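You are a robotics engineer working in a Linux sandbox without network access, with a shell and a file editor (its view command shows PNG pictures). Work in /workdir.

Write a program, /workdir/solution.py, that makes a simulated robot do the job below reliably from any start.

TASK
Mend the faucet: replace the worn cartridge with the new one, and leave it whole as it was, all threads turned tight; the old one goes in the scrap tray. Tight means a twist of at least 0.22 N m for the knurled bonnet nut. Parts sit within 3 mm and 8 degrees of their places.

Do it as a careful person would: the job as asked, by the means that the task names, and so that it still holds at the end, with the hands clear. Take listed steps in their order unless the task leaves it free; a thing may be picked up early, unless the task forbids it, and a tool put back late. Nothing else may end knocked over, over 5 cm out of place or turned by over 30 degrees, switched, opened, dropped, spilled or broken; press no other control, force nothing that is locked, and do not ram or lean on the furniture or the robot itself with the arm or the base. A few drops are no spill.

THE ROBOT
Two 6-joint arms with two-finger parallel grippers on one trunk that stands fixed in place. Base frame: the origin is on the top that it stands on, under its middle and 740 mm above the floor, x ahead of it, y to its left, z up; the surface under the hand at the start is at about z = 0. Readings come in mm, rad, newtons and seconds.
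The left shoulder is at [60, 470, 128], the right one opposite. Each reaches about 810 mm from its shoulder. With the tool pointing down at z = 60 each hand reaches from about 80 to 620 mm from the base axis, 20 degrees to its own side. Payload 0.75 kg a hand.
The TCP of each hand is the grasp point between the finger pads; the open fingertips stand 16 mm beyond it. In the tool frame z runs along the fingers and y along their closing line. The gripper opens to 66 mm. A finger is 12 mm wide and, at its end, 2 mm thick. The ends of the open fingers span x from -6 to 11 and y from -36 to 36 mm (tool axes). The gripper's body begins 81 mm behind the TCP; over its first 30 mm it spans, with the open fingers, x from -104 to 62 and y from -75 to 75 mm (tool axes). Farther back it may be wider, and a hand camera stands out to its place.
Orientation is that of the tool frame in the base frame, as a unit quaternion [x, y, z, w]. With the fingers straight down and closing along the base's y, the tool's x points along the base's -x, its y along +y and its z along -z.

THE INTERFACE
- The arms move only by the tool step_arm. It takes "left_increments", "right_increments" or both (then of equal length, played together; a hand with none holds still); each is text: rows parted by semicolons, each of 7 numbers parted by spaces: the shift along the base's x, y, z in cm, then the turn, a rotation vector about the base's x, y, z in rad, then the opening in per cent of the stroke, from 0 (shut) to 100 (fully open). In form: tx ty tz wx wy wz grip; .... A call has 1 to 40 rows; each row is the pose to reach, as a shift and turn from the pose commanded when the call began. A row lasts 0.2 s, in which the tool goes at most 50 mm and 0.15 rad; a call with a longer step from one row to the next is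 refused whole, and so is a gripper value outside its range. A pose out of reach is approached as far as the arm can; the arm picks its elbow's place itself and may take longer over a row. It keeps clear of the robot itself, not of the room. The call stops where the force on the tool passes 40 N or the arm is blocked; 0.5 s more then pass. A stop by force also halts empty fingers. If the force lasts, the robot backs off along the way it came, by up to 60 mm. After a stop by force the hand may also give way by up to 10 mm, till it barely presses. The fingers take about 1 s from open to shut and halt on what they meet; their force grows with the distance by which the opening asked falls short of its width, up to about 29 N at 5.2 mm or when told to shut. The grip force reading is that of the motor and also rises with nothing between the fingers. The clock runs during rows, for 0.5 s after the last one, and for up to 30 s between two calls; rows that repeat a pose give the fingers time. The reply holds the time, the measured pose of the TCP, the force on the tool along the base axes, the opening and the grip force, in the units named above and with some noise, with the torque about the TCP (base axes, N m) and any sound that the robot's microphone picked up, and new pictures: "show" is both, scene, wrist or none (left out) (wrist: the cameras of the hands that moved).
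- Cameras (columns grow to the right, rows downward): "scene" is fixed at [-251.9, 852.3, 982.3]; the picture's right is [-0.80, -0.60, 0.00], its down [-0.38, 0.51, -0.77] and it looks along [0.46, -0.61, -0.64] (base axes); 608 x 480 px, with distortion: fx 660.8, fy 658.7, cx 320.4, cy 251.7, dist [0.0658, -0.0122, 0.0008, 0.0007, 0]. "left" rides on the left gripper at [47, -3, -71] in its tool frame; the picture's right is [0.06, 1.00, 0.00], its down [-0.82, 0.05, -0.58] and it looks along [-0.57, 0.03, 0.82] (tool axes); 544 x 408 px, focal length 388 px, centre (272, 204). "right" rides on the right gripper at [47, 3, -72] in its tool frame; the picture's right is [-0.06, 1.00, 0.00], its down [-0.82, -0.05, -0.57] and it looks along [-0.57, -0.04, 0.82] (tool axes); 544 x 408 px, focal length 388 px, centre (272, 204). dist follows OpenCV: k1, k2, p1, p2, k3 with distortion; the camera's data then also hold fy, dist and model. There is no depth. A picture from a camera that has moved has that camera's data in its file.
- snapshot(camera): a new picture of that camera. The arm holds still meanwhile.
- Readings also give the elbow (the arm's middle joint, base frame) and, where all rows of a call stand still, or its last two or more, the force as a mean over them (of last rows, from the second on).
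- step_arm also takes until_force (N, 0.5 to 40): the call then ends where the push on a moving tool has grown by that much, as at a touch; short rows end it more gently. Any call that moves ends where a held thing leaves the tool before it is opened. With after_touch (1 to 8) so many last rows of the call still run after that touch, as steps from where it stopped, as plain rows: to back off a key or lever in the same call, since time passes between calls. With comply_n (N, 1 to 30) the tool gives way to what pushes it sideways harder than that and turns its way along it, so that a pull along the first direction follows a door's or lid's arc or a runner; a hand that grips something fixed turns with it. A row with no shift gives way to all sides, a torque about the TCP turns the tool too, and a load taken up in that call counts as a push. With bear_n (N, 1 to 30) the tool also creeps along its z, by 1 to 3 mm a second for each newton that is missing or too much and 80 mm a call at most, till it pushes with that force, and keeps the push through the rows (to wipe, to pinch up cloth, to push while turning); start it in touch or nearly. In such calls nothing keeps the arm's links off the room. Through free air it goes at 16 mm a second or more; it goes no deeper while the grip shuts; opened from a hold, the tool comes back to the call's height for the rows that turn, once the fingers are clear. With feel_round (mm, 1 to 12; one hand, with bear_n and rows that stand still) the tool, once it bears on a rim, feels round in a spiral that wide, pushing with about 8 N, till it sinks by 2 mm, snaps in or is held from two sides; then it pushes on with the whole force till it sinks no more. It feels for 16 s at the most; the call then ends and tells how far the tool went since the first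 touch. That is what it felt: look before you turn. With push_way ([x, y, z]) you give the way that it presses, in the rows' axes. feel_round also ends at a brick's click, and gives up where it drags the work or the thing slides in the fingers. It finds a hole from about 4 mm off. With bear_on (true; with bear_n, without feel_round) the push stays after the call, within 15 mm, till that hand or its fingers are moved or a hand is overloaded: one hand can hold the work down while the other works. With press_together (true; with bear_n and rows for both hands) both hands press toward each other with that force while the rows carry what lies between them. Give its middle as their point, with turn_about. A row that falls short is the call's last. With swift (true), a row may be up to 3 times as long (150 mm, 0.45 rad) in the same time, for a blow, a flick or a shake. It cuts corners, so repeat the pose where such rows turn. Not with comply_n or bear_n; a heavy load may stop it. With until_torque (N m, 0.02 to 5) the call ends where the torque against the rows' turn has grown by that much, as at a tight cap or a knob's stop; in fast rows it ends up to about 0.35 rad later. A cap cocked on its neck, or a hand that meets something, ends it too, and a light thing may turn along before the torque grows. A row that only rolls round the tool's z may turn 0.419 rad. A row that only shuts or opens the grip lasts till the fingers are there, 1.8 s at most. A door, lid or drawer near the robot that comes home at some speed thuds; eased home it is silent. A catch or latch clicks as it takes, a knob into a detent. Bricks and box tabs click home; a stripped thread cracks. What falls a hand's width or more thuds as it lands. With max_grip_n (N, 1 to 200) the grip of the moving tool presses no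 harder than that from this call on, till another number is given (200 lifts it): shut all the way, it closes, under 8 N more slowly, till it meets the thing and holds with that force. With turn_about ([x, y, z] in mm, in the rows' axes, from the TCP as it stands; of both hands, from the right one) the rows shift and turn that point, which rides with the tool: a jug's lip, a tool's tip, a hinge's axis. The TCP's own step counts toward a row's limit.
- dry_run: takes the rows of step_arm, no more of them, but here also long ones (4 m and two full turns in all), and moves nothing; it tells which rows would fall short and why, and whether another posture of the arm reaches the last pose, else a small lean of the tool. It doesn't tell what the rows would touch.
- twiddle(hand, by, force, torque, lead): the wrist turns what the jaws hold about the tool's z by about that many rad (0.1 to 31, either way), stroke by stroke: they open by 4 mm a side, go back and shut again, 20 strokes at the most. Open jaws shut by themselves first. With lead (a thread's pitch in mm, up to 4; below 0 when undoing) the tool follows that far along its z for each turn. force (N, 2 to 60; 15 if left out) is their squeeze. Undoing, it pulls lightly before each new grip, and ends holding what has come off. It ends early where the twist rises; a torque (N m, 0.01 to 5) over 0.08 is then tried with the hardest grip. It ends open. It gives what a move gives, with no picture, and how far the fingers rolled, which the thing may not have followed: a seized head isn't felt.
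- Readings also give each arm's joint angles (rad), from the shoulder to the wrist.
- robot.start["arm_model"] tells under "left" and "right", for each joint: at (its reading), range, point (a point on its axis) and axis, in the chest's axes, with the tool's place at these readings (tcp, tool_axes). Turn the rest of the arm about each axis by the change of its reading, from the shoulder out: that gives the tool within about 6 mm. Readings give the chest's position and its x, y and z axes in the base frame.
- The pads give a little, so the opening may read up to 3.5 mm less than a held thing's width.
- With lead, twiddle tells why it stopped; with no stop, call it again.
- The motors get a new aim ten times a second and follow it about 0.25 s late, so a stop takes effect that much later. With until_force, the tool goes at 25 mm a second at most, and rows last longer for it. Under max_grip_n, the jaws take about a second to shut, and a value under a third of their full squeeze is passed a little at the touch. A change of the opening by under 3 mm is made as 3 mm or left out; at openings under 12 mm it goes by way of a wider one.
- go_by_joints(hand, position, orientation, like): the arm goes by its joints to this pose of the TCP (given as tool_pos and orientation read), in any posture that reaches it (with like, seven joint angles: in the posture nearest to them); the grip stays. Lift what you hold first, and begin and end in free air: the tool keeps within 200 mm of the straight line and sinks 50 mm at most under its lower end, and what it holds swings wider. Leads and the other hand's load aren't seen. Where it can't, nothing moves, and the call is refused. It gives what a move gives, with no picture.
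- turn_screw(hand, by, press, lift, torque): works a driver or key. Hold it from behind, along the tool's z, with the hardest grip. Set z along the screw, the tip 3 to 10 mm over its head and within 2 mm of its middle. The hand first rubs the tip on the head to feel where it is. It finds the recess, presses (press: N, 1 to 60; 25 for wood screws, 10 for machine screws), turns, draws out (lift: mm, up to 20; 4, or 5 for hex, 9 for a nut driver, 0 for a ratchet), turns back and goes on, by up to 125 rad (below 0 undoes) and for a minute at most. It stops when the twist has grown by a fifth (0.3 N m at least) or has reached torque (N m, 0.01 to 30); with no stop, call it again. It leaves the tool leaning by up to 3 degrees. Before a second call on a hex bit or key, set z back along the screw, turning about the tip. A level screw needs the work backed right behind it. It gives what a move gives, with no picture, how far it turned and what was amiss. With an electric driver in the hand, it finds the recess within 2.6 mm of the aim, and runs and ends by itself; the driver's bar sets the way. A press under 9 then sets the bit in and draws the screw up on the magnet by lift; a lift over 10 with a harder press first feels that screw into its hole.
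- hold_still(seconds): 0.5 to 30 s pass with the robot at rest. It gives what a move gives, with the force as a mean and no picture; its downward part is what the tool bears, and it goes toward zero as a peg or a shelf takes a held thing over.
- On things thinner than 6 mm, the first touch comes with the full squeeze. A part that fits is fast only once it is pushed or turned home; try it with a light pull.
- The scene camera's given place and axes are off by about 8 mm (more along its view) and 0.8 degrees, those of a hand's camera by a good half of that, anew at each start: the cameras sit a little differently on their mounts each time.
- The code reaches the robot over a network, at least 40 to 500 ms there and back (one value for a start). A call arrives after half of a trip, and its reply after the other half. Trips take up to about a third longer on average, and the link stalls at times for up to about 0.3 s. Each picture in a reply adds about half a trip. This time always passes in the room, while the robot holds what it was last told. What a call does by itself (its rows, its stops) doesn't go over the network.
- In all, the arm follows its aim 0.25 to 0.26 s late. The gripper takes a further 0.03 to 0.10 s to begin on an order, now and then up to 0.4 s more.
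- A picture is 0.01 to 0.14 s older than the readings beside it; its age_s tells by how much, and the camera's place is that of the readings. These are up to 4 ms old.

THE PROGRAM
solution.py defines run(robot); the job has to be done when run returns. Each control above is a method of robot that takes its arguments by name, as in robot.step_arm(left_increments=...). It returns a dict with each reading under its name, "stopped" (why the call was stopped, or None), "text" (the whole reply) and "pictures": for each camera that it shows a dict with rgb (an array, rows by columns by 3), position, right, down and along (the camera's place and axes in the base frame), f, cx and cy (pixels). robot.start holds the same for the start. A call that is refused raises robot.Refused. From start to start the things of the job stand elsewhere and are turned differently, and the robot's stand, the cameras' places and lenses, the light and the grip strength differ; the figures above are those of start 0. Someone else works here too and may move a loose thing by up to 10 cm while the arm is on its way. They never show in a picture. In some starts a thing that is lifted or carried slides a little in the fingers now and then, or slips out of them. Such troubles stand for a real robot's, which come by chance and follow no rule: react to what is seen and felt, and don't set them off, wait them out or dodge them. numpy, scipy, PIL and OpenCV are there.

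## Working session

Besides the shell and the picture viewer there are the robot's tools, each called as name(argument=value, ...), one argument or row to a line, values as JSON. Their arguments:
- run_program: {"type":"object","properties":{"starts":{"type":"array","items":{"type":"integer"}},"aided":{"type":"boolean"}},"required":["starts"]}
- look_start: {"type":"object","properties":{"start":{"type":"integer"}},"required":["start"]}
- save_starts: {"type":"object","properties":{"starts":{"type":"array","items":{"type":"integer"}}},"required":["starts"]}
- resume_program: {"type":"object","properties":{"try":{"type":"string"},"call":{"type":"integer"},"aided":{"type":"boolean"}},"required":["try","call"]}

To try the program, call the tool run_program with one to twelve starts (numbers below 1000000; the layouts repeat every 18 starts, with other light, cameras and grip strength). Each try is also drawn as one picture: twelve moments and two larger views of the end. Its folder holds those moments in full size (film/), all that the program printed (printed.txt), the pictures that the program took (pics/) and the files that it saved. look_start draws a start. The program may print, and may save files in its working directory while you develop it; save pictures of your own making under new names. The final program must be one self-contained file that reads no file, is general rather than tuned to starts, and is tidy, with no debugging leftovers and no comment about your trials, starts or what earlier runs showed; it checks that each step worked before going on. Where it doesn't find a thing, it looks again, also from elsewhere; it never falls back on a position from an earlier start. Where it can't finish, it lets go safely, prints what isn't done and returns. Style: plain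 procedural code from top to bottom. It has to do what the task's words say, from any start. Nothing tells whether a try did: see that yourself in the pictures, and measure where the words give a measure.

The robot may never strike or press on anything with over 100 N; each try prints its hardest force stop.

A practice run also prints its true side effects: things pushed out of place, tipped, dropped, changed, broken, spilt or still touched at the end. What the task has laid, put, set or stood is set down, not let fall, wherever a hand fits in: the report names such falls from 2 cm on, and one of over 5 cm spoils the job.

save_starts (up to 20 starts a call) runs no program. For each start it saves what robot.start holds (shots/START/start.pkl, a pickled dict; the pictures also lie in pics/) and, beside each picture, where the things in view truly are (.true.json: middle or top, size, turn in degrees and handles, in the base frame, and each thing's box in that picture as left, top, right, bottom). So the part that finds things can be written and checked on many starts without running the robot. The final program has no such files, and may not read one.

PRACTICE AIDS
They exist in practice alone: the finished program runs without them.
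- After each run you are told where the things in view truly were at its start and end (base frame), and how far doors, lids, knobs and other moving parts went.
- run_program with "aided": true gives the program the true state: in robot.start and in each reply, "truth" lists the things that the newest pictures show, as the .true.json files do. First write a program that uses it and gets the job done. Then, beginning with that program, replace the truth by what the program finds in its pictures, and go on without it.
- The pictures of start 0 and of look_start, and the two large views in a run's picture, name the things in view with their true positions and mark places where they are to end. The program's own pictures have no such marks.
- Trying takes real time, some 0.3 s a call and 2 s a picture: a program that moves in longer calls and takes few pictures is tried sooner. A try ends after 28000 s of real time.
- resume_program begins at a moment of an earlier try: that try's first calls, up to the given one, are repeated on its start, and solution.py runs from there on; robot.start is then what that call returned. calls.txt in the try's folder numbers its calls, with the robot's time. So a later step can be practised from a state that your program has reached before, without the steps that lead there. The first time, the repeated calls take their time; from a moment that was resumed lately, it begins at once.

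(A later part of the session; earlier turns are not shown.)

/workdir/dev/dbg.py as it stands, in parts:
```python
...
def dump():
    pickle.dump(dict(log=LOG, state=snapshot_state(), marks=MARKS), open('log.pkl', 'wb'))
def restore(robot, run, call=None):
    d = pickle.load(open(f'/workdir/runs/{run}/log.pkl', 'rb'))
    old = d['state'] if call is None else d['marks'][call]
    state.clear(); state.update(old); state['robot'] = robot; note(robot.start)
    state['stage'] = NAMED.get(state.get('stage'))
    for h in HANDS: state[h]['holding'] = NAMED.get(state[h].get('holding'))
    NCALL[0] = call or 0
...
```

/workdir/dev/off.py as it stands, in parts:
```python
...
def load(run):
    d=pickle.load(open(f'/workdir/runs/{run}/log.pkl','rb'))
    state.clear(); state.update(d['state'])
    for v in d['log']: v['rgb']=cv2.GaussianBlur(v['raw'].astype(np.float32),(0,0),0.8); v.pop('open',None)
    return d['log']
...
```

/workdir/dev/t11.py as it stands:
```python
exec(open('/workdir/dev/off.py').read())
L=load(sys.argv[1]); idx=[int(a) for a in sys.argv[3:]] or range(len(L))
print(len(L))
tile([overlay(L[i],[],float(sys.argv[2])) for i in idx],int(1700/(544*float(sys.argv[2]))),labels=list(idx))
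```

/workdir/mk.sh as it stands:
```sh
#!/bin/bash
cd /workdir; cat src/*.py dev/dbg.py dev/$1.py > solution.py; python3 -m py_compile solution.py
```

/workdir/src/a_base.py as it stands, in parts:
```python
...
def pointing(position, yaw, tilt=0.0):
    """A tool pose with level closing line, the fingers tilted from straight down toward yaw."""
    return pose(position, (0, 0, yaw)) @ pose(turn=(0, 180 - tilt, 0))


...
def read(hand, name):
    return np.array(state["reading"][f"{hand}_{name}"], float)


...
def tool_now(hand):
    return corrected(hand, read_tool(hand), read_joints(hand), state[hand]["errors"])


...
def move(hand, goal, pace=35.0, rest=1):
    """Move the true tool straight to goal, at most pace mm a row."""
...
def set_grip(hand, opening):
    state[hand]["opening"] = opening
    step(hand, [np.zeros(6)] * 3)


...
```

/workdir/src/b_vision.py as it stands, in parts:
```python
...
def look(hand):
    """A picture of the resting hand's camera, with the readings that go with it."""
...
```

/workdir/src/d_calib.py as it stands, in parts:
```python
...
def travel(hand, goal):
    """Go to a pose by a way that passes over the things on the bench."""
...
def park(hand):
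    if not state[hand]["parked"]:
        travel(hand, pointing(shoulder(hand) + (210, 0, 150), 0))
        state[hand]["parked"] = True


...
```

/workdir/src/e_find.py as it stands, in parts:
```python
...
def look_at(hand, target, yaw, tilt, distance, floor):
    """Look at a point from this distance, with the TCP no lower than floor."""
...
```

run_program(
  starts=[4,0],
  aided=true,
)

```text
start 4: the program ran to its end; ended at 839 s after 450 calls; force stops 0; side effects: none; picture: runs/026_start4/film.png
truly, at the start (base frame, mm): faucet middle [277.0, 62.0, 59.0], turned -56.0 degrees; new cartridge middle [330.0, 356.0, 37.0], turned -140.0 degrees; chrome dome cap middle [306.0, 81.0, 121.0], turned -56.0 degrees; chrome lever handle middle [274.0, 60.0, 150.0], turned -56.0 degrees; white parts tray middle [311.0, 322.0, 8.0], turned -114.0 degrees; faucet leaflet middle [593.0, 187.0, 133.0], turned -98.0 degrees; scrap tray middle [332.0, -322.0, 15.0], turned -101.0 degrees
truly, at the end (base frame, mm): faucet middle [278.0, 62.0, 59.0], turned -56.0 degrees; new cartridge middle [306.0, 81.0, 118.0], turned -57.0 degrees; knurled bonnet nut middle [307.0, 82.0, 117.0], turned -106.0 degrees; chrome dome cap middle [152.0, 213.0, 14.0], turned -85.0 degrees; chrome lever handle middle [0.0, 228.0, 13.0], turned 165.0 degrees; worn cartridge middle [360.0, -358.0, 37.0], turned -106.0 degrees; scrap tray top [332.0, -322.0, 4.0], turned -101.0 degrees; white parts tray middle [311.0, 322.0, 8.0], turned -114.0 degrees; scrap tray middle [332.0, -322.0, 15.0], turned -101.0 degrees; orange crew t-shirt middle [557.0, -418.0, 44.0], its own corners (two of the hem, then the upper outer ends) [[463.0, -425.0, 3.0], [567.0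, -399.0, 2.0], [476.0, -546.0, 12.0], [488.0, -358.0, 1.0]], the middle of its top edge [667.0, -449.0, 5.0], 12% lying open
ing left the tool; the commanded pose is now the measured one
  draw_out #247 True 17 steps Fz -20..-4 side 15
  check_grip #249 0.80 [  9.6  -0.7 -55.2] yaw -123.9 lean [-11.4   0.6]
  find_scrap_tray #264 [ 363. -356.] looks 7
  check_grip #265 0.86 [  9.7  -0.7 -54.9] yaw -122.3 lean [-11.8   0.5]
  set_down #275 [ 363.4 -355.9    4. ] yaw -103.9 l 3 steps Fz 2..9 side 1
  find_scrap_tray #278 [ 335. -318.] looks 1
== call 278 fit_cartridge new cartridge
  locate #284 EMPTY [307.   85.5   0.6] yaw -55.4 moved [ 0.2 -4.4  1.8] tilt 0 looks 1
  locate #288 new cartridge [328.  360.6   3.4] yaw 129.2 moved [1.1 0.  0.9] tilt 0 looks 1
  locate #292 new cartridge [326.3 361.9   3.5] yaw 129.9 moved [-1.7  1.4  0.1] tilt 0 looks 1
  locate #297 new cartridge [326.  359.8   3.9] yaw -138.7 l moved [-0.3 -2.1  0.4] tilt 0 looks 1
  locate #299 new cartridge [326.1 360.3   4.2] yaw -139.0 l moved [0.1 0.5 0.3] tilt 0 looks 1
  check_grip #309 0.84 [ -1.1   0.1 -52.2] yaw 10.0 lean [-0.3  0.2]
  check_grip #313 0.87 [ -1.3   0.3 -52.3] yaw 10.6 lean [-0.2  0. ]
  feel_in #331 True 4 steps Fz 1..4 side 4 u=[307.3  85.4 109.9]
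  feel_in #354 False 23 steps Fz 1..32 side 7 u=[308.5  83.8  85.1]
== call 357 screw_on bonnet nut
  locate #359 OPENED [306.5  85.7   1.1] yaw -55.4 moved [-0.5  0.2  0.5] tilt 0 looks 1
  locate #363 bonnet nut [102.7 274.2   1.8] yaw -73.9 moved [-0.  -0.   1.8] tilt 0 looks 1
  check_grip #374 0.99 [  0.4   0.2 -17. ] yaw 0.5 lean [0.6 0.1]
  check_grip #378 0.97 [  0.3   0.2 -16.8] yaw 0.3 lean [ 0.8 -0.1]
  feel_in #394 True 9 steps Fz 1..9 side 3 u=[306.4  85.5 119.7]
  feel_in #399 False 5 steps Fz 2..10 side 3 u=[307.3  86.1 114.4]
  feel_in #402 False 2 steps Fz 12..12 side 4 u=[307.2  85.8 114. ]
  feel_in #404 False 1 steps Fz 10..10 side 2 u=[306.8  85.7 113.4]
  turn_nut #411 278 T=0.14 F=[-0.6 -3.9  4. ]
  turn_nut #417 278 T=0.09 F=[ 3.5 -7.2  1.4]
  turn_nut #422 278 T=0.13 F=[ 2.3 -3.8 -0.6]
#427 roll<turn_nut<tighten_nut<screw_on<d stopped in row 26 (left hand): the torque grew by the amount asked; the commanded pose is now the measured one
  turn_nut #427 183 T=-0.31 F=[1.  0.3 0.3]
== call 436 press_on dome cap
  locate #440 OPENED [307.2  86.8   0.8] yaw -54.8 moved [ 0.7  1.1 -0.2] tilt 0 looks 1
  locate #444 dome cap [ 80.1 177.7  -2.7] yaw -83.0 moved [-0.  -2.1 -2.7] tilt 0 looks 1
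Setback: the left hand did not get hold of the dome cap
Stopped: no recovery yet. Not done: press on the dome cap, press on the lever

start 0: the program ran to its end; ended at 447 s after 285 calls; force stops 0; side effects: wj cartridge is still touched; picture: runs/026_start0/film.png
truly, at the start (base frame, mm): faucet middle [343.0, 8.0, 59.0], turned -115.0 degrees; new cartridge middle [334.0, 314.0, 37.0], turned 119.0 degrees; chrome dome cap middle [375.0, -7.0, 121.0], turned -115.0 degrees; chrome lever handle middle [341.0, 9.0, 150.0], turned -115.0 degrees; scrap tray top [330.0, -279.0, 4.0], turned -69.0 degrees; scrap tray middle [330.0, -279.0, 15.0], turned -69.0 degrees; white parts tray middle [327.0, 364.0, 8.0], turned -83.0 degrees; faucet leaflet middle [614.0, 259.0, 133.0], turned -91.0 degrees
truly, at the end (base frame, mm): faucet middle [344.0, 2.0, 59.0], turned -118.0 degrees; new cartridge middle [334.0, 314.0, 37.0], turned 116.0 degrees; knurled bonnet nut middle [73.0, -272.0, 8.0], turned 1.0 degrees; chrome dome cap middle [45.0, -181.0, 14.0], turned -80.0 degrees; chrome lever handle middle [-23.0, -286.0, 13.0], turned -13.0 degrees; worn cartridge middle [327.0, -285.0, 37.0], turned -139.0 degrees; scrap tray top [330.0, -279.0, 4.0], turned -69.0 degrees; white parts tray middle [327.0, 364.0, 8.0], turned -83.0 degrees; faucet leaflet middle [614.0, 259.0, 133.0], turned -91.0 degrees; scrap tray middle [330.0, -279.0, 15.0], turned -69.0 degrees; orange crew t-shirt middle [557.0, -368.0, 44.0], its own corners (two of the hem, then the upper outer ends) [[463.0, -375.0, 3.0], [567.0, -349.0, 2.0], [476.0, -496.0, 12.0], [488.0, -308.0, 1.0]], the middle of its top edge [667.0, -399.0, 5.0], 12% lying open
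nut<unscrew_nut<remove<p right hand out of reach, approached as far as the arm can: row 8 (row 8: the arm is stretched; short by 3.0 mm and 0.07 rad)
#143 roll<turn_nut<unscrew_nut<remove<put right hand out of reach, approached as far as the arm can: row 21 (row 21: the arm is stretched; short by 2.0 mm and 0.14 rad)
  turn_nut #143 155 T=-0.11 F=[ 0.1  2.4 -1.2]
#145 roll<turn_nut<unscrew_nut<remove<put right hand out of reach, approached as far as the arm can: row 3 (row 3: the arm is stretched; short by 3.0 mm and 0.262 rad)
  turn_nut #152 279 T=-0.1 F=[-1.6 -0.3 -5.9]
#154 roll<turn_nut<unscrew_nut<remove<put right hand out of reach, approached as far as the arm can: row 6 (row 6: the arm is stretched; short by 2.0 mm and 0.314 rad)
#155 settle<turn_nut<unscrew_nut<remove<p right hand out of reach, approached as far as the arm can: row 9 (row 9: the arm is stretched; short by 2.0 mm and 0.052 rad)
#162 roll<turn_nut<unscrew_nut<remove<put right hand out of reach, approached as far as the arm can: row 22 (row 22: the arm is stretched; short by 3.0 mm and 0.07 rad)
  turn_nut #162 167 T=-0.07 F=[ 0.8 -1.1  3. ]
  locate #166 OPENED [377.7 -12.   -0.7] yaw -117.9 l moved [ 0.7  0.6 -0.8] tilt 6 looks 1
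  draw_out #181 True 4 steps Fz -4..-2 side 5
  check_grip #183 0.41 [  1.9  -0.1 -19.1] yaw -173.2 lean [-0.4 -0. ]
  set_down #196 [  75. -270.    0.] yaw -87.4 5 steps Fz 2..23 side 9
== call 196 scrap worn cartridge
  locate #200 OPENED [377.7 -12.   -0.3] yaw -117.9 l moved [-0.   0.   0.4] tilt 8 looks 1
  draw_out #216 True 8 steps Fz -14..-4 side 10
  check_grip #218 0.84 [  1.   -0.3 -54.4] yaw -172.2 lean [-2.5 -0. ]
  find_scrap_tray #245 [ 331. -287.] looks 13
  check_grip #246 0.87 [  1.2  -0.2 -54.2] yaw -172.5 lean [-2.8 -0.1]
  set_down #257 [ 330.6 -287.2    4. ] yaw -139.0 l 4 steps Fz 2..10 side 2
  find_scrap_tray #260 [ 332. -278.] looks 1
== call 260 fit_cartridge new cartridge
  locate #266 EMPTY [370.8 -14.9   0.8] yaw -117.5 l moved [-0.6 -3.4  1.1] tilt 14 looks 1
  locate #270 new cartridge [328.5 313.1   6.1] yaw 12.4 moved [1.1 0.3 0.9] tilt 0 looks 1
  locate #274 new cartridge [327.9 315.2   5.3] yaw 121.0 moved [-0.6  2.  -0.8] tilt 0 looks 1
  locate #279 new cartridge [326.6 313.8   5.8] yaw 119.1 moved [-1.3 -1.3  0.5] tilt 14 looks 1
Setback: the left hand did not get hold of the new cartridge
Stopped: no recovery yet. Not done: fit the new cartridge, screw the bonnet nut tight, press on the dome cap, press on the lever
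```

```bash
cd /workdir; head -50 runs/026_start4/printed.txt | cut -c1-200; echo; head -40 runs/026_start0/printed.txt | cut -c1-200
```

```text
  calibrate #21 left [305.9  85.9   0. ] yaw -55.7 lean [0. 0.] d=456 [ 0.   0.4 -0.1 -2.5  1.6  2.2 -0.2  1.7 -0.8  2.3  0.9  0.3  0.1  0.7]
  calibrate #38 right [307.3  84.2   0. ] yaw -55.8 lean [0. 0.] d=607 [ 0.   0.1  0.5  1.  -1.9 -1.  -0.2  4.9 -1.9  6.2  9.2  0.4  0.   0.4]
== call 45 put_aside lever
  locate #48 WHOLE [305.8  86.2   1. ] yaw -55.3 moved [-0.1  0.3  1. ] tilt 0 looks 1
#67 creep<draw_out<take_off<remove<put_a heard: pop
  draw_out #71 True 6 steps Fz -8..-3 side 4
  check_grip #73 0.91 [  0.    0.  -20.8] yaw -91.0 lean [-0.3  0.2]
  set_down #88 [-10. 195.   0.] yaw 164.7 l 5 steps Fz 1..14 side 1
== call 88 put_aside dome cap
  locate #92 OPENED [306.6  86.4   0.2] yaw -55.1 moved [ 0.8  0.2 -0.8] tilt 0 looks 1
#109 creep<draw_out<take_off<remove<put_a heard: pop
  draw_out #116 True 9 steps Fz -4..-2 side 4
  check_grip #118 0.82 [ -3.5   0.1 -18.3] yaw 3.1 lean [1.6 0.1]
  set_down #133 [ 80. 180.   0.] yaw -83.0 4 steps Fz 2..8 side 1
== call 133 put_aside bonnet nut
  locate #137 OPENED [306.3  86.2   0.5] yaw -55.3 moved [-0.3 -0.1  0.3] tilt 0 looks 1
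  turn_nut #148 279 T=-0.12 F=[ 0.6 -0.6  2.4]
  turn_nut #156 278 T=-0.12 F=[ 4.6 -5.9  2. ]
  turn_nut #161 278 T=-0.12 F=[ 3.4 -3.5  0.5]
  turn_nut #168 279 T=-0.14 F=[ 4.9 -8.4  0.6]
  turn_nut #173 279 T=-0.08 F=[ 4.7 -6.3 -0.2]
  locate #179 OPENED [306.   88.    0.7] yaw -54.2 moved [-0.3  1.8  0.1] tilt 0 looks 1
  draw_out #198 True 6 steps Fz -2..-1 side 5
  check_grip #200 0.99 [  0.7   0.2 -19.2] yaw 3.3 lean [0.2 0.2]
  set_down #211 [105. 275.   0.] yaw -73.7 3 steps Fz 1..10 side 2
== call 211 scrap worn cartridge
  locate #216 OPENED [308.2  88.2  -1.2] yaw -55.0 moved [ 0.7  1.9 -1.8] tilt 22 looks 1
#230 set_grip<shut_on<grasp<take_off<remo stopped in row 3 (right hand): the held thing left the tool; the commanded pose is now the measured one
  draw_out #247 True 17 steps Fz -20..-4 side 15
  check_grip #249 0.80 [  9.6  -0.7 -55.2] yaw -123.9 lean [-11.4   0.6]
  find_scrap_tray #264 [ 363. -356.] looks 7
  check_grip #265 0.86 [  9.7  -0.7 -54.9] yaw -122.3 lean [-11.8   0.5]
  set_down #275 [ 363.4 -355.9    4. ] yaw -103.9 l 3 steps Fz 2..9 side 1
  find_scrap_tray #278 [ 335. -318.] looks 1
== call 278 fit_cartridge new cartridge
  locate #284 EMPTY [307.   85.5   0.6] yaw -55.4 moved [ 0.2 -4.4  1.8] tilt 0 looks 1
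  locate #288 new cartridge [328.  360.6   3.4] yaw 129.2 moved [1.1 0.  0.9] tilt 0 looks 1
  locate #292 new cartridge [326.3 361.9   3.5] yaw 129.9 moved [-1.7  1.4  0.1] tilt 0 looks 1
  locate #297 new cartridge [326.  359.8   3.9] yaw -138.7 l moved [-0.3 -2.1  0.4] tilt 0 looks 1
  locate #299 new cartridge [326.1 360.3   4.2] yaw -139.0 l moved [0.1 0.5 0.3] tilt 0 looks 1
  check_grip #309 0.84 [ -1.1   0.1 -52.2] yaw 10.0 lean [-0.3  0.2]
  check_grip #313 0.87 [ -1.3   0.3 -52.3] yaw 10.6 lean [-0.2  0. ]
  feel_in #331 True 4 steps Fz 1..4 side 4 u=[307.3  85.4 109.9]
  feel_in #354 False 23 steps Fz 1..32 side 7 u=[308.5  83.8  85.1]
== call 357 screw_on bonnet nut
  locate #359 OPENED [306.5  85.7   1.1] yaw -55.4 moved [-0.5  0.2  0.5] tilt 0 looks 1
  locate #363 bonnet nut [102.7 274.2   1.8] yaw -73.9 moved [-0.  -0.   1.8] tilt 0 looks 1
  check_grip #374 0.99 [  0.4   0.2 -17. ] yaw 0.5 lean [0.6 0.1]
  check_grip #378 0.97 [  0.3   0.2 -16.8] yaw 0.3 lean [ 0.8 -0.1]
  feel_in #394 True 9 steps Fz 1..9 side 3 u=[306.4  85.5 119.7]

  calibrate #21 left [370.   -7.3   0. ] yaw -115.1 lean [0. 0.] d=569 [  0.    0.4  -0.7  -0.5   2.4   0.    0.4   4.    0.1   2.5 -10.2   0.2  -0.7   0.4]
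  calibrate #38 right [376.4  -7.5   0. ] yaw -115.2 lean [0. 0.] d=560 [-0.   0.5 -0.6 -0.4  0.5  0.6  0.3  2.1  1.2  1.9  0.   0.4  0.4 -0.3]
== call 45 put_aside lever
  locate #48 WHOLE [376.5  -7.4   0.2] yaw -114.9 l moved [0.1 0.  0.2] tilt 14 looks 1
#65 creep<draw_out<take_off<remove<put_a heard: pop
  draw_out #67 True 7 steps Fz -14..-4 side 10
  check_grip #69 0.78 [  0.2  -0.3 -19.5] yaw -120.1 lean [-0.4 -0.6]
  set_down #80 [ -15. -250.    0.] yaw -11.3 3 steps Fz 1..12 side 3
== call 80 put_aside dome cap
  locate #84 OPENED [377.2  -9.5   0.3] yaw -116.5 l moved [ 0.7 -2.1  0.2] tilt 6 looks 1
#95 creep<draw_out<take_off<remove<put_a heard: pop
  draw_out #97 True 8 steps Fz -13..-3 side 9
  check_grip #99 0.76 [ -1.4  -0.4 -18.7] yaw -170.3 lean [-1.3 -0.5]
  set_down #112 [  45. -180.    0.] yaw -77.3 4 steps Fz 2..14 side 2
== call 112 put_aside bonnet nut
  locate #116 OPENED [377.  -12.6   0.1] yaw -117.8 l moved [-0.2 -3.1 -0.2] tilt 0 looks 1
  turn_nut #128 279 T=-0.1 F=[3.2 4.5 3.4]
  turn_nut #135 279 T=-0.09 F=[ 6.5 12.2  1.2]
#137 roll<turn_nut<unscrew_nut<remove<put right hand out of reach, approached as far as the arm can: row 5 (row 5: the arm is stretched; short by 2.0 mm and 0.122 rad)
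#138 settle<turn_nut<unscrew_nut<remove<p right hand out of reach, approached as far as the arm can: row 8 (row 8: the arm is stretched; short by 3.0 mm and 0.07 rad)
#143 roll<turn_nut<unscrew_nut<remove<put right hand out of reach, approached as far as the arm can: row 21 (row 21: the arm is stretched; short by 2.0 mm and 0.14 rad)
  turn_nut #143 155 T=-0.11 F=[ 0.1  2.4 -1.2]
#145 roll<turn_nut<unscrew_nut<remove<put right hand out of reach, approached as far as the arm can: row 3 (row 3: the arm is stretched; short by 3.0 mm and 0.262 rad)
  turn_nut #152 279 T=-0.1 F=[-1.6 -0.3 -5.9]
#154 roll<turn_nut<unscrew_nut<remove<put right hand out of reach, approached as far as the arm can: row 6 (row 6: the arm is stretched; short by 2.0 mm and 0.314 rad)
#155 settle<turn_nut<unscrew_nut<remove<p right hand out of reach, approached as far as the arm can: row 9 (row 9: the arm is stretched; short by 2.0 mm and 0.052 rad)
#162 roll<turn_nut<unscrew_nut<remove<put right hand out of reach, approached as far as the arm can: row 22 (row 22: the arm is stretched; short by 3.0 mm and 0.07 rad)
  turn_nut #162 167 T=-0.07 F=[ 0.8 -1.1  3. ]
  locate #166 OPENED [377.7 -12.   -0.7] yaw -117.9 l moved [ 0.7  0.6 -0.8] tilt 6 looks 1
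  draw_out #181 True 4 steps Fz -4..-2 side 5
  check_grip #183 0.41 [  1.9  -0.1 -19.1] yaw -173.2 lean [-0.4 -0. ]
  set_down #196 [  75. -270.    0.] yaw -87.4 5 steps Fz 2..23 side 9
== call 196 scrap worn cartridge
  locate #200 OPENED [377.7 -12.   -0.3] yaw -117.9 l moved [-0.   0.   0.4] tilt 8 looks 1
  draw_out #216 True 8 steps Fz -14..-4 side 10
  check_grip #218 0.84 [  1.   -0.3 -54.4] yaw -172.2 lean [-2.5 -0. ]
  find_scrap_tray #245 [ 331. -287.] looks 13
  check_grip #246 0.87 [  1.2  -0.2 -54.2] yaw -172.5 lean [-2.8 -0.1]
  set_down #257 [ 330.6 -287.2    4. ] yaw -139.0 l 4 steps Fz 2..10 side 2
  find_scrap_tray #260 [ 332. -278.] looks 1
```

View /workdir/runs/026_start4/film.png

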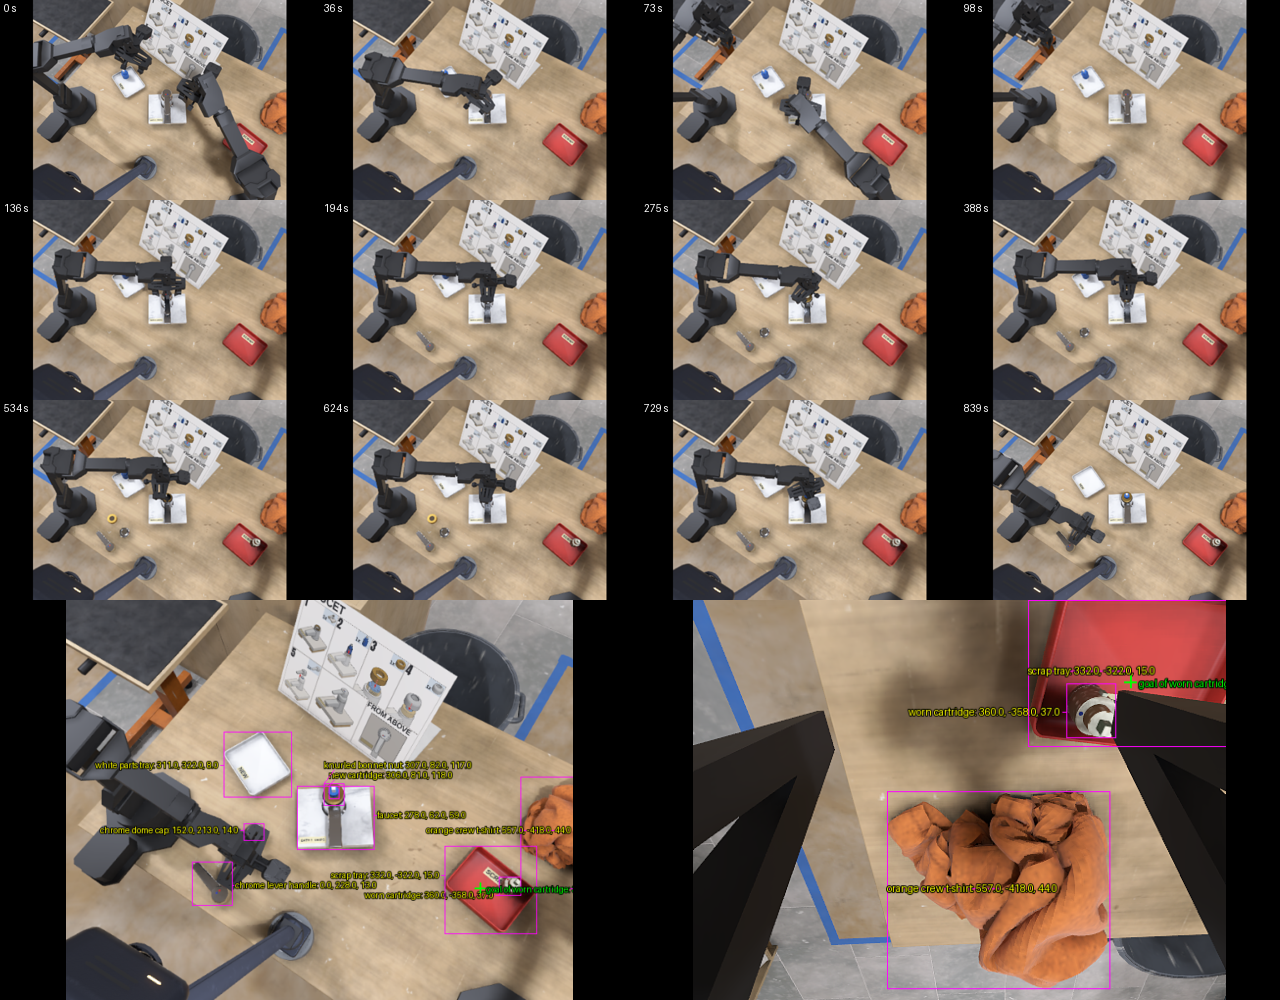

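```bash
cd /workdir; grep -n -A16 '^#440' runs/026_start4/trace.txt | cut -c1-330; echo; grep -A22 '^#216' runs/026_start4/trace.txt | cut -c1-260
```

```text
545:#440 look<look<look_at<locate l t=821.5 p=[288.6 107.1 182.9] yaw=-57.2 z=[0.1 0.3] F=[2.6, -4.7, 0.5] T=[0.1, 0.01, -0.03] w=65.9 
546-   look 50 faucet [278.0, 62.0, 59.0] yaw -56.0 tilt 0 z [0.0, 117.0]; new cartridge [306.0, 81.0, 118.0] yaw -57.0 tilt 0 z [85.0, 151.0]; knurled bonnet nut [307.0, 82.0, 117.0] yaw -106.0 tilt 0 z [109.0, 125.0]; chrome dome cap [81.0, 177.0, 14.0] yaw -85.0 tilt 0 z [0.0, 28.0]; chrome lever handle [0.0, 228.0, 13.0] yaw
547-**   locate #440 OPENED [307.2  86.8   0.8] yaw -54.8 moved [ 0.7  1.1 -0.2] tilt 0 looks 1
548-#441 move<travel<look_at<loca l t=822.9 p=[288.  107.7 201.1] yaw=-57.2 z=[-0.1  0.5] F=[1.3, -0.1, -2.9] T=[-0.06, -0.06, -0.08] w=65.9 
549-#442 move<travel<look_at<loca l t=825.4 p=[ 75.7 201.3 219.5] yaw=-85.3 z=[ 0.3 -1.4] F=[0.7, -4.1, 2.5] T=[0.05, 0.05, -0.03] w=65.9 
550-#443 move<travel<look_at<loca l t=827.3 p=[ 75.  211.1  84.5] yaw=-85.6 z=[ 0.  -0.6] F=[-0.4, -1.0, 2.1] T=[0.06, -0.03, 0.09] w=65.9 
551-#444 look<look<look_at<locate l t=828.7 p=[ 75.  211.3  84.1] yaw=-85.6 z=[ 0.  -0.6] F=[-0.4, -0.9, 2.4] T=[0.07, 0.02, 0.04] w=65.9 
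552-   look 51 faucet [278.0, 62.0, 59.0] yaw -56.0 tilt 0 z [0.0, 117.0]; new cartridge [306.0, 81.0, 118.0] yaw -57.0 tilt 0 z [85.0, 151.0]; chrome dome cap [81.0, 177.0, 14.0] yaw -85.0 tilt 0 z [0.0, 28.0]; chrome lever handle [0.0, 228.0, 13.0] yaw 165.0 tilt 0 z [0.0, 26.0]; worn cartridge [360.0, -358.0, 37.0] yaw -106.0
553-**   locate #444 dome cap [ 80.1 177.7  -2.7] yaw -83.0 moved [-0.  -2.1 -2.7] tilt 0 looks 1
554-#445 move<travel<come_down<gr l t=831.2 p=[ 78.3 179.3  65.5] yaw=-85.7 z=[-0.1  0.7] F=[-0.1, 4.4, -0.4] T=[0.08, 0.03, 0.07] w=65.9 
555-#446 move<come_down<grasp<pic l t=832.3 p=[ 79.3 171.8  53.2] yaw=-85.8 z=[ 0.  -0.6] F=[-0.4, 0.5, 2.2] T=[0.05, -0.02, -0.01] w=65.9 
556-#447 settle<come_down<grasp<p l t=833.5 p=[ 80.4 173.6  50.5] yaw=-85.5 z=[ 0.  -0.1] F=[-0.3, -0.1, 2.2] T=[0.06, 0.02, 0.01] w=65.9 
557-#448 nudge<settle<come_down<g l t=834.7 p=[ 80.4 175.9  48.9] yaw=-85.5 z=[0.  0.2] F=[-0.3, -1.4, 0.9] T=[-0.08, 0.01, -0.05] w=65.9 
558-#449 move<come_down<grasp<pic l t=836.2 p=[ 80.3 175.9  18. ] yaw=-85.4 z=[-0.1  0.3] F=[-0.8, -0.3, 2.3] T=[0.1, -0.01, 0.02] w=65.9 
559-#450 set_grip<shut_on<grasp<p l t=838.6 p=[ 80.7 176.5  17.2] yaw=-85.7 z=[0.1 0.1] F=[0.3, -1.0, 2.8] T=[0.03, 0.05, -0.04] w=0.0 

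#216 look<look<look_at<locate r t=419.9 p=[288.4  45.4 184.6] yaw=66.0 z=[ 8.8 19.8] F=[-0.8, -5.0, -1.0] T=[-0.05, 0.09, -0.08] w=66.1 
   look 27 faucet [276.0, 63.0, 59.0] yaw -55.0 tilt 0 z [0.0, 117.0]; new cartridge [330.0, 356.0, 37.0] yaw -140.0 tilt 0 z [4.0, 70.0]; knurled bonnet nut [105.0, 271.0, 8.0] yaw -120.0 tilt 0 z [0.0, 16.0]; chrome dome cap [81.0, 177.0, 14.0] yaw -85.0 til
**   locate #216 OPENED [308.2  88.2  -1.2] yaw -55.0 moved [ 0.7  1.9 -1.8] tilt 22 looks 1
#217 move<travel<come_down<gr r t=421.3 p=[285.9  45.9 202.9] yaw=66.3 z=[ 8.7 19.6] F=[-3.3, -8.0, -4.0] T=[0.09, 0.02, -0.03] w=66.1 
#218 move<travel<come_down<gr r t=422.7 p=[303.9  89.  204.4] yaw=66.5 z=[ 9.7 22.2] F=[-4.6, -11.5, -4.0] T=[0.06, -0.01, -0.08] w=66.1 
#219 move<travel<come_down<gr r t=424.0 p=[308.4  89.1 197.8] yaw=66.0 z=[ 9.7 21.6] F=[-2.3, -4.3, -0.3] T=[-0.11, 0.03, -0.05] w=66.1 
#220 move<come_down<grasp<tak r t=425.2 p=[308.4  89.3 181.3] yaw=66.0 z=[ 9.  20.2] F=[0.5, 1.6, 2.6] T=[-0.05, 0.09, -0.03] w=66.1 
#221 settle<come_down<grasp<t r t=426.3 p=[307.8  86.9 173.7] yaw=66.1 z=[ 8.7 19.2] F=[-1.9, -3.2, -0.3] T=[0.05, -0.02, -0.06] w=66.1 
#222 move<come_down<grasp<tak r t=427.9 p=[307.9  87.4 130.7] yaw=66.1 z=[ 8.3 19.2] F=[4.5, 8.1, 1.3] T=[-0.09, 0.05, -0.05] w=66.1 
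#223 settle<come_down<grasp<t r t=429.0 p=[307.7  85.9 129.4] yaw=66.0 z=[ 8.3 18.8] F=[3.0, 5.7, -1.4] T=[0.09, 0.02, -0.03] w=66.1 
#224 settle<come_down<grasp<t r t=430.2 p=[307.6  85.5 133. ] yaw=66.1 z=[ 8.3 18.9] F=[1.9, 4.9, -1.4] T=[-0.12, 0.01, -0.04] w=66.1 
#225 settle<come_down<grasp<t r t=431.3 p=[308.4  85.9 135.7] yaw=66.0 z=[ 8.7 19.3] F=[0.0, 1.6, -2.7] T=[-0.09, 0.06, -0.02] w=66.1 
#226 settle<come_down<grasp<t r t=432.5 p=[309.3  87.4 141.8] yaw=66.0 z=[ 8.9 19.7] F=[-0.5, -2.9, -3.2] T=[0.09, 0.0, 0.05] w=66.1 
#227 settle<come_down<grasp<t r t=433.6 p=[309.8  88.2 143. ] yaw=66.0 z=[ 9.2 20. ] F=[4.9, 9.9, 0.8] T=[-0.11, 0.08, 0.06] w=66.1 
#228 settle<come_down<grasp<t r t=434.8 p=[309.8  88.3 141.3] yaw=66.0 z=[ 9.2 20. ] F=[5.6, 11.6, 1.8] T=[-0.1, -0.01, 0.04] w=66.1 
#229 settle<come_down<grasp<t r t=435.9 p=[308.3  87.4 138.7] yaw=66.0 z=[ 8.7 19.7] F=[4.4, 9.7, 1.6] T=[0.03, -0.05, 0.09] w=66.1 
#230 set_grip<shut_on<grasp<t r t=438.6 p=[307.3  86.4 141. ] yaw=65.9 z=[ 8.6 19.7] F=[-1.3, 0.2, 0.2] T=[0.0, 0.01, 0.0] w=21.4 stopped in row 3 (right hand): the held thing left the tool; the commanded pose is now the measured one
#231 creep<draw_out<take_off< r t=440.1 p=[307.3  86.4 140.9] yaw=65.9 z=[ 8.6 19.7] u=[308.2  88.1  83.8] F=[-1.2, -4.2, -7.2] T=[0.23, -0.09, 0.03] w=21.4 
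#232 creep<draw_out<take_off< r t=441.7 p=[307.1  86.1 141.1] yaw=65.7 z=[ 8.6 19.6] u=[307.9  87.7  84. ] F=[-2.8, -5.4, -9.2] T=[0.35, -0.21, -0.04] w=21.4 
#233 creep<draw_out<take_off< r t=443.2 p=[307.   86.1 141.3] yaw=65.7 z=[ 8.4 19.2] u=[307.7  87.4  84.2] F=[-2.6, -5.3, -12.2] T=[0.31, -0.16, 0.0] w=21.4 
#234 creep<draw_out<take_off< r t=444.8 p=[306.7  85.7 141.7] yaw=65.8 z=[ 8.2 18.9] u=[307.1  86.6  84.5] F=[-2.2, -4.8, -12.1] T=[0.32, -0.22, -0.02] w=21.4 
#235 creep<draw_out<take_off< r t=446.3 p=[306.3  84.5 142.1] yaw=65.7 z=[ 8.2 18.5] u=[306.7  85.   85. ] F=[-2.9, -5.6, -13.9] T=[0.3, -0.18, -0.01] w=21.4 
#236 creep<draw_out<take_off< r t=447.9 p=[305.6  82.9 143.5] yaw=65.8 z=[ 7.9 18.1] u=[305.7  83.   86.3] F=[-4.1, -9.8, -14.6] T=[0.23, -0.12, -0.01] w=21.4 
```

```bash
cd /workdir; grep -A14 '^#277' runs/026_start0/trace.txt | cut -c1-330; python3 - <<'E'
exec(open('/workdir/dev/off.py').read())
L=load('026_start0')
for i,v in enumerate(L): print(i,v['call'],v['who'][:60])
E
```

```text
#277 move<travel<look_at<loca l t=438.4 p=[365.7 315.2 211.8] yaw=-179.1 z=[-13.5   2. ] F=[-4.7, 1.8, -1.7] T=[0.06, -0.06, 0.04] w=66.0 
#278 move<travel<look_at<loca l t=439.8 p=[368.8 317.3 114.5] yaw=-178.5 z=[-13.5  -0.7] F=[-0.2, 0.2, 2.1] T=[0.1, 0.05, 0.01] w=66.0 
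#279 look<look<look_at<locate l t=440.8 p=[368.7 317.3 114.3] yaw=-178.5 z=[-13.5  -0.7] F=[-0.1, -0.4, 1.3] T=[0.06, 0.05, 0.03] w=66.0 
   look 48 faucet [344.0, 2.0, 59.0] yaw -118.0 tilt 0 z [0.0, 117.0]; new cartridge [334.0, 314.0, 37.0] yaw 119.0 tilt 0 z [4.0, 70.0]; chrome dome cap [45.0, -181.0, 14.0] yaw -80.0 tilt 0 z [0.0, 28.0]; chrome lever handle [-23.0, -286.0, 13.0] yaw -13.0 tilt 0 z [0.0, 26.0]; worn cartridge [327.0, -285.0, 37.0] yaw -139.0 t
**   locate #279 new cartridge [326.6 313.8   5.8] yaw 119.1 moved [-1.3 -1.3  0.5] tilt 14 looks 1
#280 move<travel<come_down<gr l t=442.0 p=[328.9 315.7 112. ] yaw=179.3 z=[-14.4   0.4] F=[3.9, -1.2, -0.9] T=[0.0, -0.06, -0.07] w=66.0 
#281 move<come_down<grasp<pic l t=442.8 p=[326.3 314.4 100.8] yaw=179.5 z=[-13.7  -0.1] F=[1.9, 0.0, 1.6] T=[0.04, 0.03, -0.04] w=66.0 
#282 settle<come_down<grasp<p l t=443.5 p=[326.4 314.   98.6] yaw=179.5 z=[-13.4  -0.1] F=[-0.1, 0.1, 2.2] T=[0.04, 0.05, -0.08] w=66.0 
#283 move<come_down<grasp<pic l t=444.9 p=[327.6 314.   61.4] yaw=179.7 z=[-13.7   0.2] F=[0.6, 0.3, 3.5] T=[0.04, 0.05, 0.01] w=66.0 
#284 nudge<settle<come_down<g l t=445.6 p=[326.8 314.3  60.2] yaw=179.7 z=[-13.8   0.2] F=[0.3, 0.2, 1.6] T=[0.07, 0.03, 0.02] w=66.0 
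#285 set_grip<shut_on<grasp<p l t=447.2 p=[326.3 313.8  60.1] yaw=179.7 z=[-13.9   0.2] F=[0.3, 0.5, 2.8] T=[0.12, 0.05, 0.01] w=33.3 
0 4 find_faucet<prepare<run<run<_run_module_as_main
1 7 calibrate<prepare<run<run<_run_module_as_main
2 9 calibrate<prepare<run<run<_run_module_as_main
3 11 calibrate<prepare<run<run<_run_module_as_main
4 13 calibrate<prepare<run<run<_run_module_as_main
5 15 calibrate<prepare<run<run<_run_module_as_main
6 17 calibrate<prepare<run<run<_run_module_as_main
7 19 calibrate<prepare<run<run<_run_module_as_main
8 21 calibrate<prepare<run<run<_run_module_as_main
9 24 calibrate<prepare<run<run<_run_module_as_main
10 26 calibrate<prepare<run<run<_run_module_as_main
11 28 calibrate<prepare<run<run<_run_module_as_main
12 30 calibrate<prepare<run<run<_run_module_as_main
13 32 calibrate<prepare<run<run<_run_module_as_main
14 34 calibrate<prepare<run<run<_run_module_as_main
15 36 calibrate<prepare<run<run<_run_module_as_main
16 38 calibrate<prepare<run<run<_run_module_as_main
17 41 look_at<survey<map_bench<prepare<run<run<_run_module_as_main
18 43 look_at<survey<map_bench<prepare<run<run<_run_module_as_main
19 45 look_at<survey<map_bench<prepare<run<run<_run_module_as_main
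20 48 look_at<locate<locate_faucet<take_off<remove<put_aside<do_st
21 69 check_grip<take_off<remove<put_aside<do_step<do_step<run<run
22 84 look_at<locate<locate_faucet<take_off<remove<put_aside<do_st
23 99 check_grip<take_off<remove<put_aside<do_step<do_step<run<run
24 116 look_at<locate<locate_faucet<unscrew_nut<remove<put_aside<do
25 166 look_at<locate<locate_faucet<take_off<unscrew_nut<remove<put
26 183 check_grip<take_off<unscrew_nut<remove<put_aside<do_step<do_
27 200 look_at<locate<locate_faucet<take_off<remove<scrap<do_step<d
28 218 check_grip<take_off<remove<scrap<do_step<do_step<run<run
29 221 look_at<survey<find_scrap_tray<scrap<do_step<do_step<run<run
30 223 look_at<survey<find_scrap_tray<scrap<do_step<do_step<run<run
31 225 look_at<survey<find_scrap_tray<scrap<do_step<do_step<run<run
32 227 look_at<survey<find_scrap_tray<scrap<do_step<do_step<run<run
33 229 look_at<survey<find_scrap_tray<scrap<do_step<do_step<run<run
34 231 look_at<survey<find_scrap_tray<scrap<do_step<do_step<run<run
35 233 look_at<survey<find_scrap_tray<scrap<do_step<do_step<run<run
36 235 look_at<survey<find_scrap_tray<scrap<do_step<do_step<run<run
37 237 look_at<survey<find_scrap_tray<scrap<do_step<do_step<run<run
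38 239 look_at<survey<find_scrap_tray<scrap<do_step<do_step<run<run
39 241 look_at<survey<find_scrap_tray<scrap<do_step<do_step<run<run
40 243 look_at<survey<find_scrap_tray<scrap<do_step<do_step<run<run
41 245 look_at<survey<find_scrap_tray<scrap<do_step<do_step<run<run
42 246 check_grip<scrap<do_step<do_step<run<run<_run_module_as_main
43 260 look_at<survey<find_scrap_tray<scrap<do_step<do_step<run<run
44 263 look_at<survey<spot_new_cartridge<fit_cartridge<do_step<do_s
45 266 look_at<locate<locate_faucet<put_on<fit_cartridge<do_step<do
46 270 look_at<locate<find_key<pick_up<put_on<fit_cartridge<do_step
47 274 look_at<locate<find_key<pick_up<put_on<fit_cartridge<do_step
48 279 look_at<locate<pick_up<put_on<fit_cartridge<do_step<do_step<
```

```bash
cd /workdir; grep -A16 '^#236' runs/026_start4/trace.txt | cut -c1-300; python3 dev/t11.py 026_start0 0.6 17 18 19 26 29 30 31 41 42 43 44 46 47 48; ls runs/026_start0/film | tail -3
```

```text
#236 creep<draw_out<take_off< r t=447.9 p=[305.6  82.9 143.5] yaw=65.8 z=[ 7.9 18.1] u=[305.7  83.   86.3] F=[-4.1, -9.8, -14.6] T=[0.23, -0.12, -0.01] w=21.4 
#237 creep<draw_out<take_off< r t=449.4 p=[305.2  82.7 144. ] yaw=65.8 z=[ 7.9 17.8] u=[305.3  82.4  86.8] F=[-3.7, -8.2, -16.4] T=[0.23, -0.19, -0.01] w=21.4 
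#238 creep<draw_out<take_off< r t=451.0 p=[304.5  81.6 145. ] yaw=65.9 z=[ 7.7 17.5] u=[304.4  80.9  87.8] F=[-3.7, -8.1, -17.6] T=[0.25, -0.17, -0.03] w=21.4 
#239 creep<draw_out<take_off< r t=452.6 p=[304.3  80.9 145.4] yaw=65.9 z=[ 7.5 17.4] u=[304.   80.1  88.3] F=[-2.4, -4.5, -16.7] T=[0.22, -0.16, 0.0] w=21.4 
#240 creep<draw_out<take_off< r t=454.1 p=[303.4  80.1 150. ] yaw=65.9 z=[ 7.4 17.1] u=[303.1  79.   92.9] F=[-6.4, -13.7, -19.9] T=[0.12, -0.1, -0.02] w=21.4 
#241 creep<draw_out<take_off< r t=455.7 p=[303.5  80.1 150.1] yaw=65.9 z=[ 7.3 17. ] u=[303.1  78.9  93. ] F=[-2.0, -3.1, -16.7] T=[0.21, -0.19, -0.01] w=21.4 
#242 creep<draw_out<take_off< r t=457.2 p=[302.4  79.1 151.4] yaw=65.9 z=[ 7.2 16.6] u=[301.8  77.6  94.3] F=[-3.7, -7.9, -19.6] T=[0.2, -0.22, -0.03] w=21.4 
#243 creep<draw_out<take_off< r t=458.8 p=[301.8  78.8 154.8] yaw=66.0 z=[ 7.2 16.5] u=[301.2  77.1  97.7] F=[-3.6, -8.9, -20.2] T=[0.16, -0.1, -0.04] w=21.4 
#244 creep<draw_out<take_off< r t=460.3 p=[301.1  78.2 156.4] yaw=66.0 z=[ 7.  16.4] u=[300.4  76.4  99.3] F=[-3.7, -6.5, -20.1] T=[0.22, -0.16, -0.02] w=21.4 
#245 creep<draw_out<take_off< r t=461.8 p=[301.   77.8 160.1] yaw=66.0 z=[ 7.  16.4] u=[300.3  76.  102.9] F=[-4.1, -7.0, -19.8] T=[0.21, -0.11, -0.05] w=21.4 
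#246 creep<draw_out<take_off< r t=463.4 p=[300.5  77.3 161.3] yaw=66.0 z=[ 6.8 16.3] u=[299.6  75.4 104.1] F=[-4.2, -5.6, -19.6] T=[0.2, -0.11, -0.05] w=21.4 
#247 creep<draw_out<take_off< r t=464.9 p=[307.3  77.1 186.4] yaw=65.5 z=[ 8.2 18.4] u=[307.6  77.5 129.2] F=[0.5, -0.5, -4.5] T=[0.06, -0.04, -0.06] w=21.4 
**   draw_out #247 True 17 steps Fz -20..-4 side 15
#248 move<lift<take_off<remov r t=466.3 p=[306.9  78.1 195.8] yaw=65.5 z=[ 8.6 19.6] u=[307.7  79.8 138.7] F=[4.0, 8.5, 1.0] T=[-0.08, 0.03, -0.04] w=21.4 
#249 look<look<check_grip<tak r t=467.6 p=[306.8  78.1 196.2] yaw=65.5 z=[ 8.6 19.6] u=[307.6  79.8 139.1] F=[4.4, 8.1, 0.3] T=[-0.09, 0.0, -0.09] w=21.4 
   look 28 faucet [277.0, 61.0, 59.0] yaw -56.0 tilt 0 z [0.0, 117.0]; new cartridge [330.0, 356.0, 37.0] yaw -140.0 tilt 0 z [4.0, 70.0]; knurled bonnet nut [105.0, 271.0, 8.0] yaw -120.0 tilt 0 z [0.0, 16.0]; chrome dome cap [81.0, 177.0, 14.0] yaw -85.0 tilt 0 z [0.0, 28.0]; chrome lever handle [
**   check_grip #249 0.80 [  9.6  -0.7 -55.2] yaw -123.9 lean [-11.4   0.6]
49
09_298s.png
10_372s.png
11_447s.png
```

View /workdir/pics/v.png

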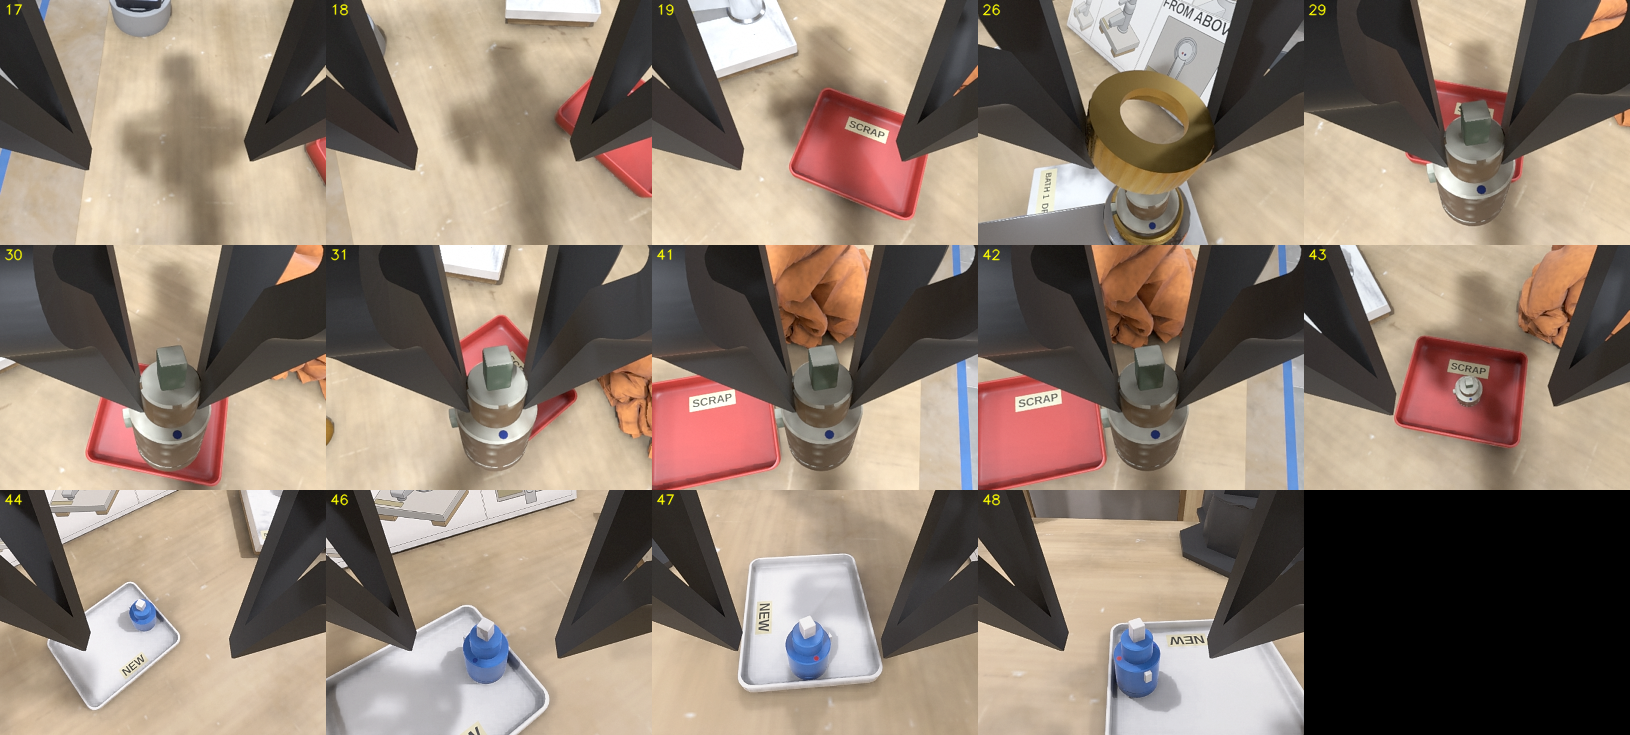

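View /workdir/runs/026_start0/film.png

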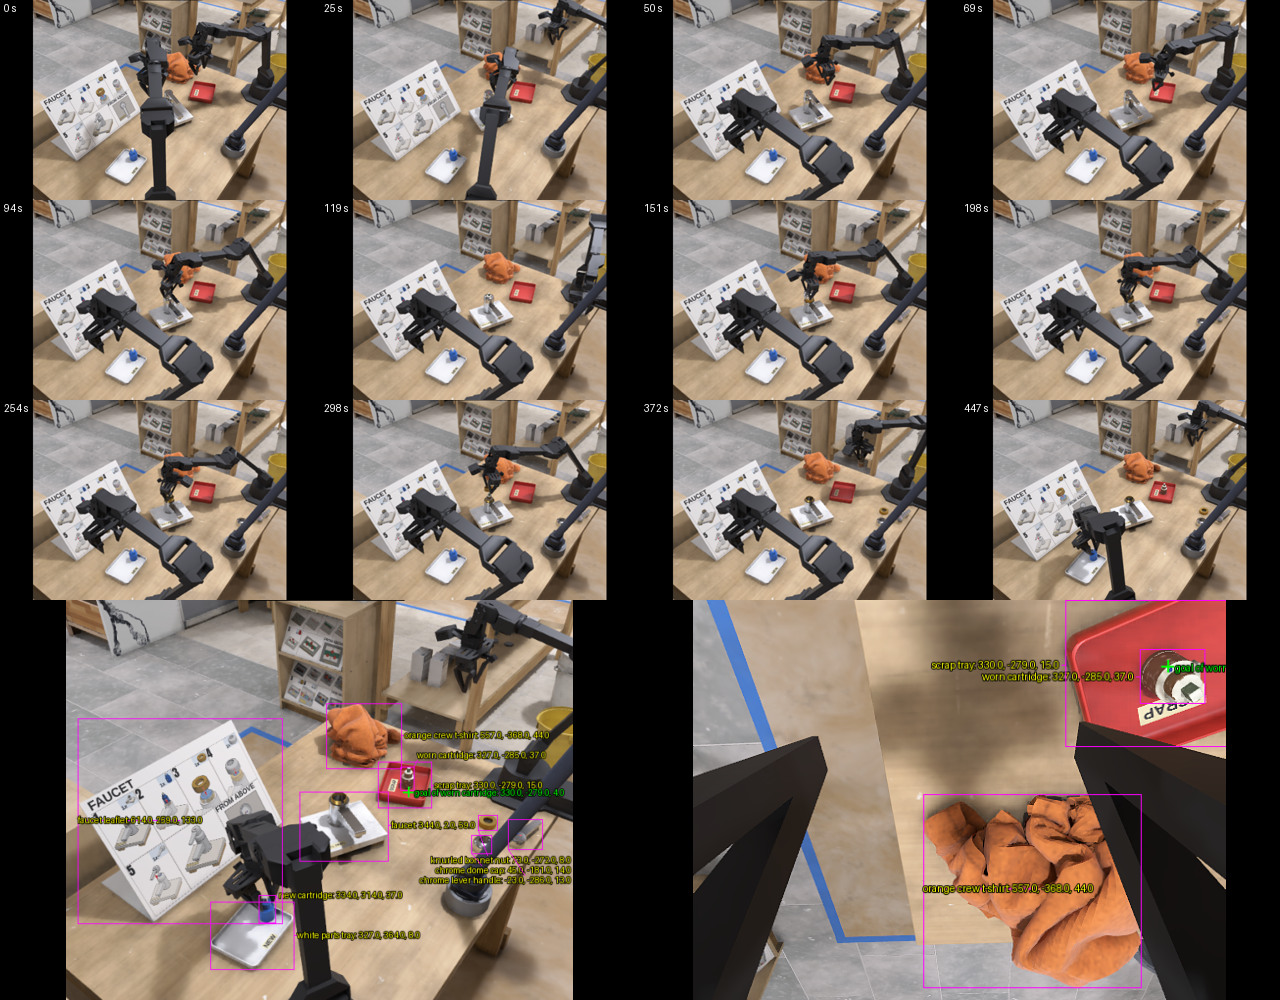

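```bash
cd /workdir; cat > dev/e19.py <<'E'
def run(robot):
    restore(robot, '026_start4', 45)
    try:
        park('left')
        P = (330, -150, 190)
        travel('right', pointing(P, 20)); set_grip('right', 0)
        look_at('left', np.array([330, -150, 290.]), -70, 55, 400, 200)
        T = [tool_now('right')]
        move('right', pointing(P, 110)); look('left'); T.append(tool_now('right'))
        set_grip('right', 22); look('left'); T.append(tool_now('right'))
        set_grip('right', 66); look('left'); T.append(tool_now('right'))
        pickle.dump(T, open('T.pkl', 'wb'))
    finally:
        dump()
E
./mk.sh e19
```

```text
(no output)
```

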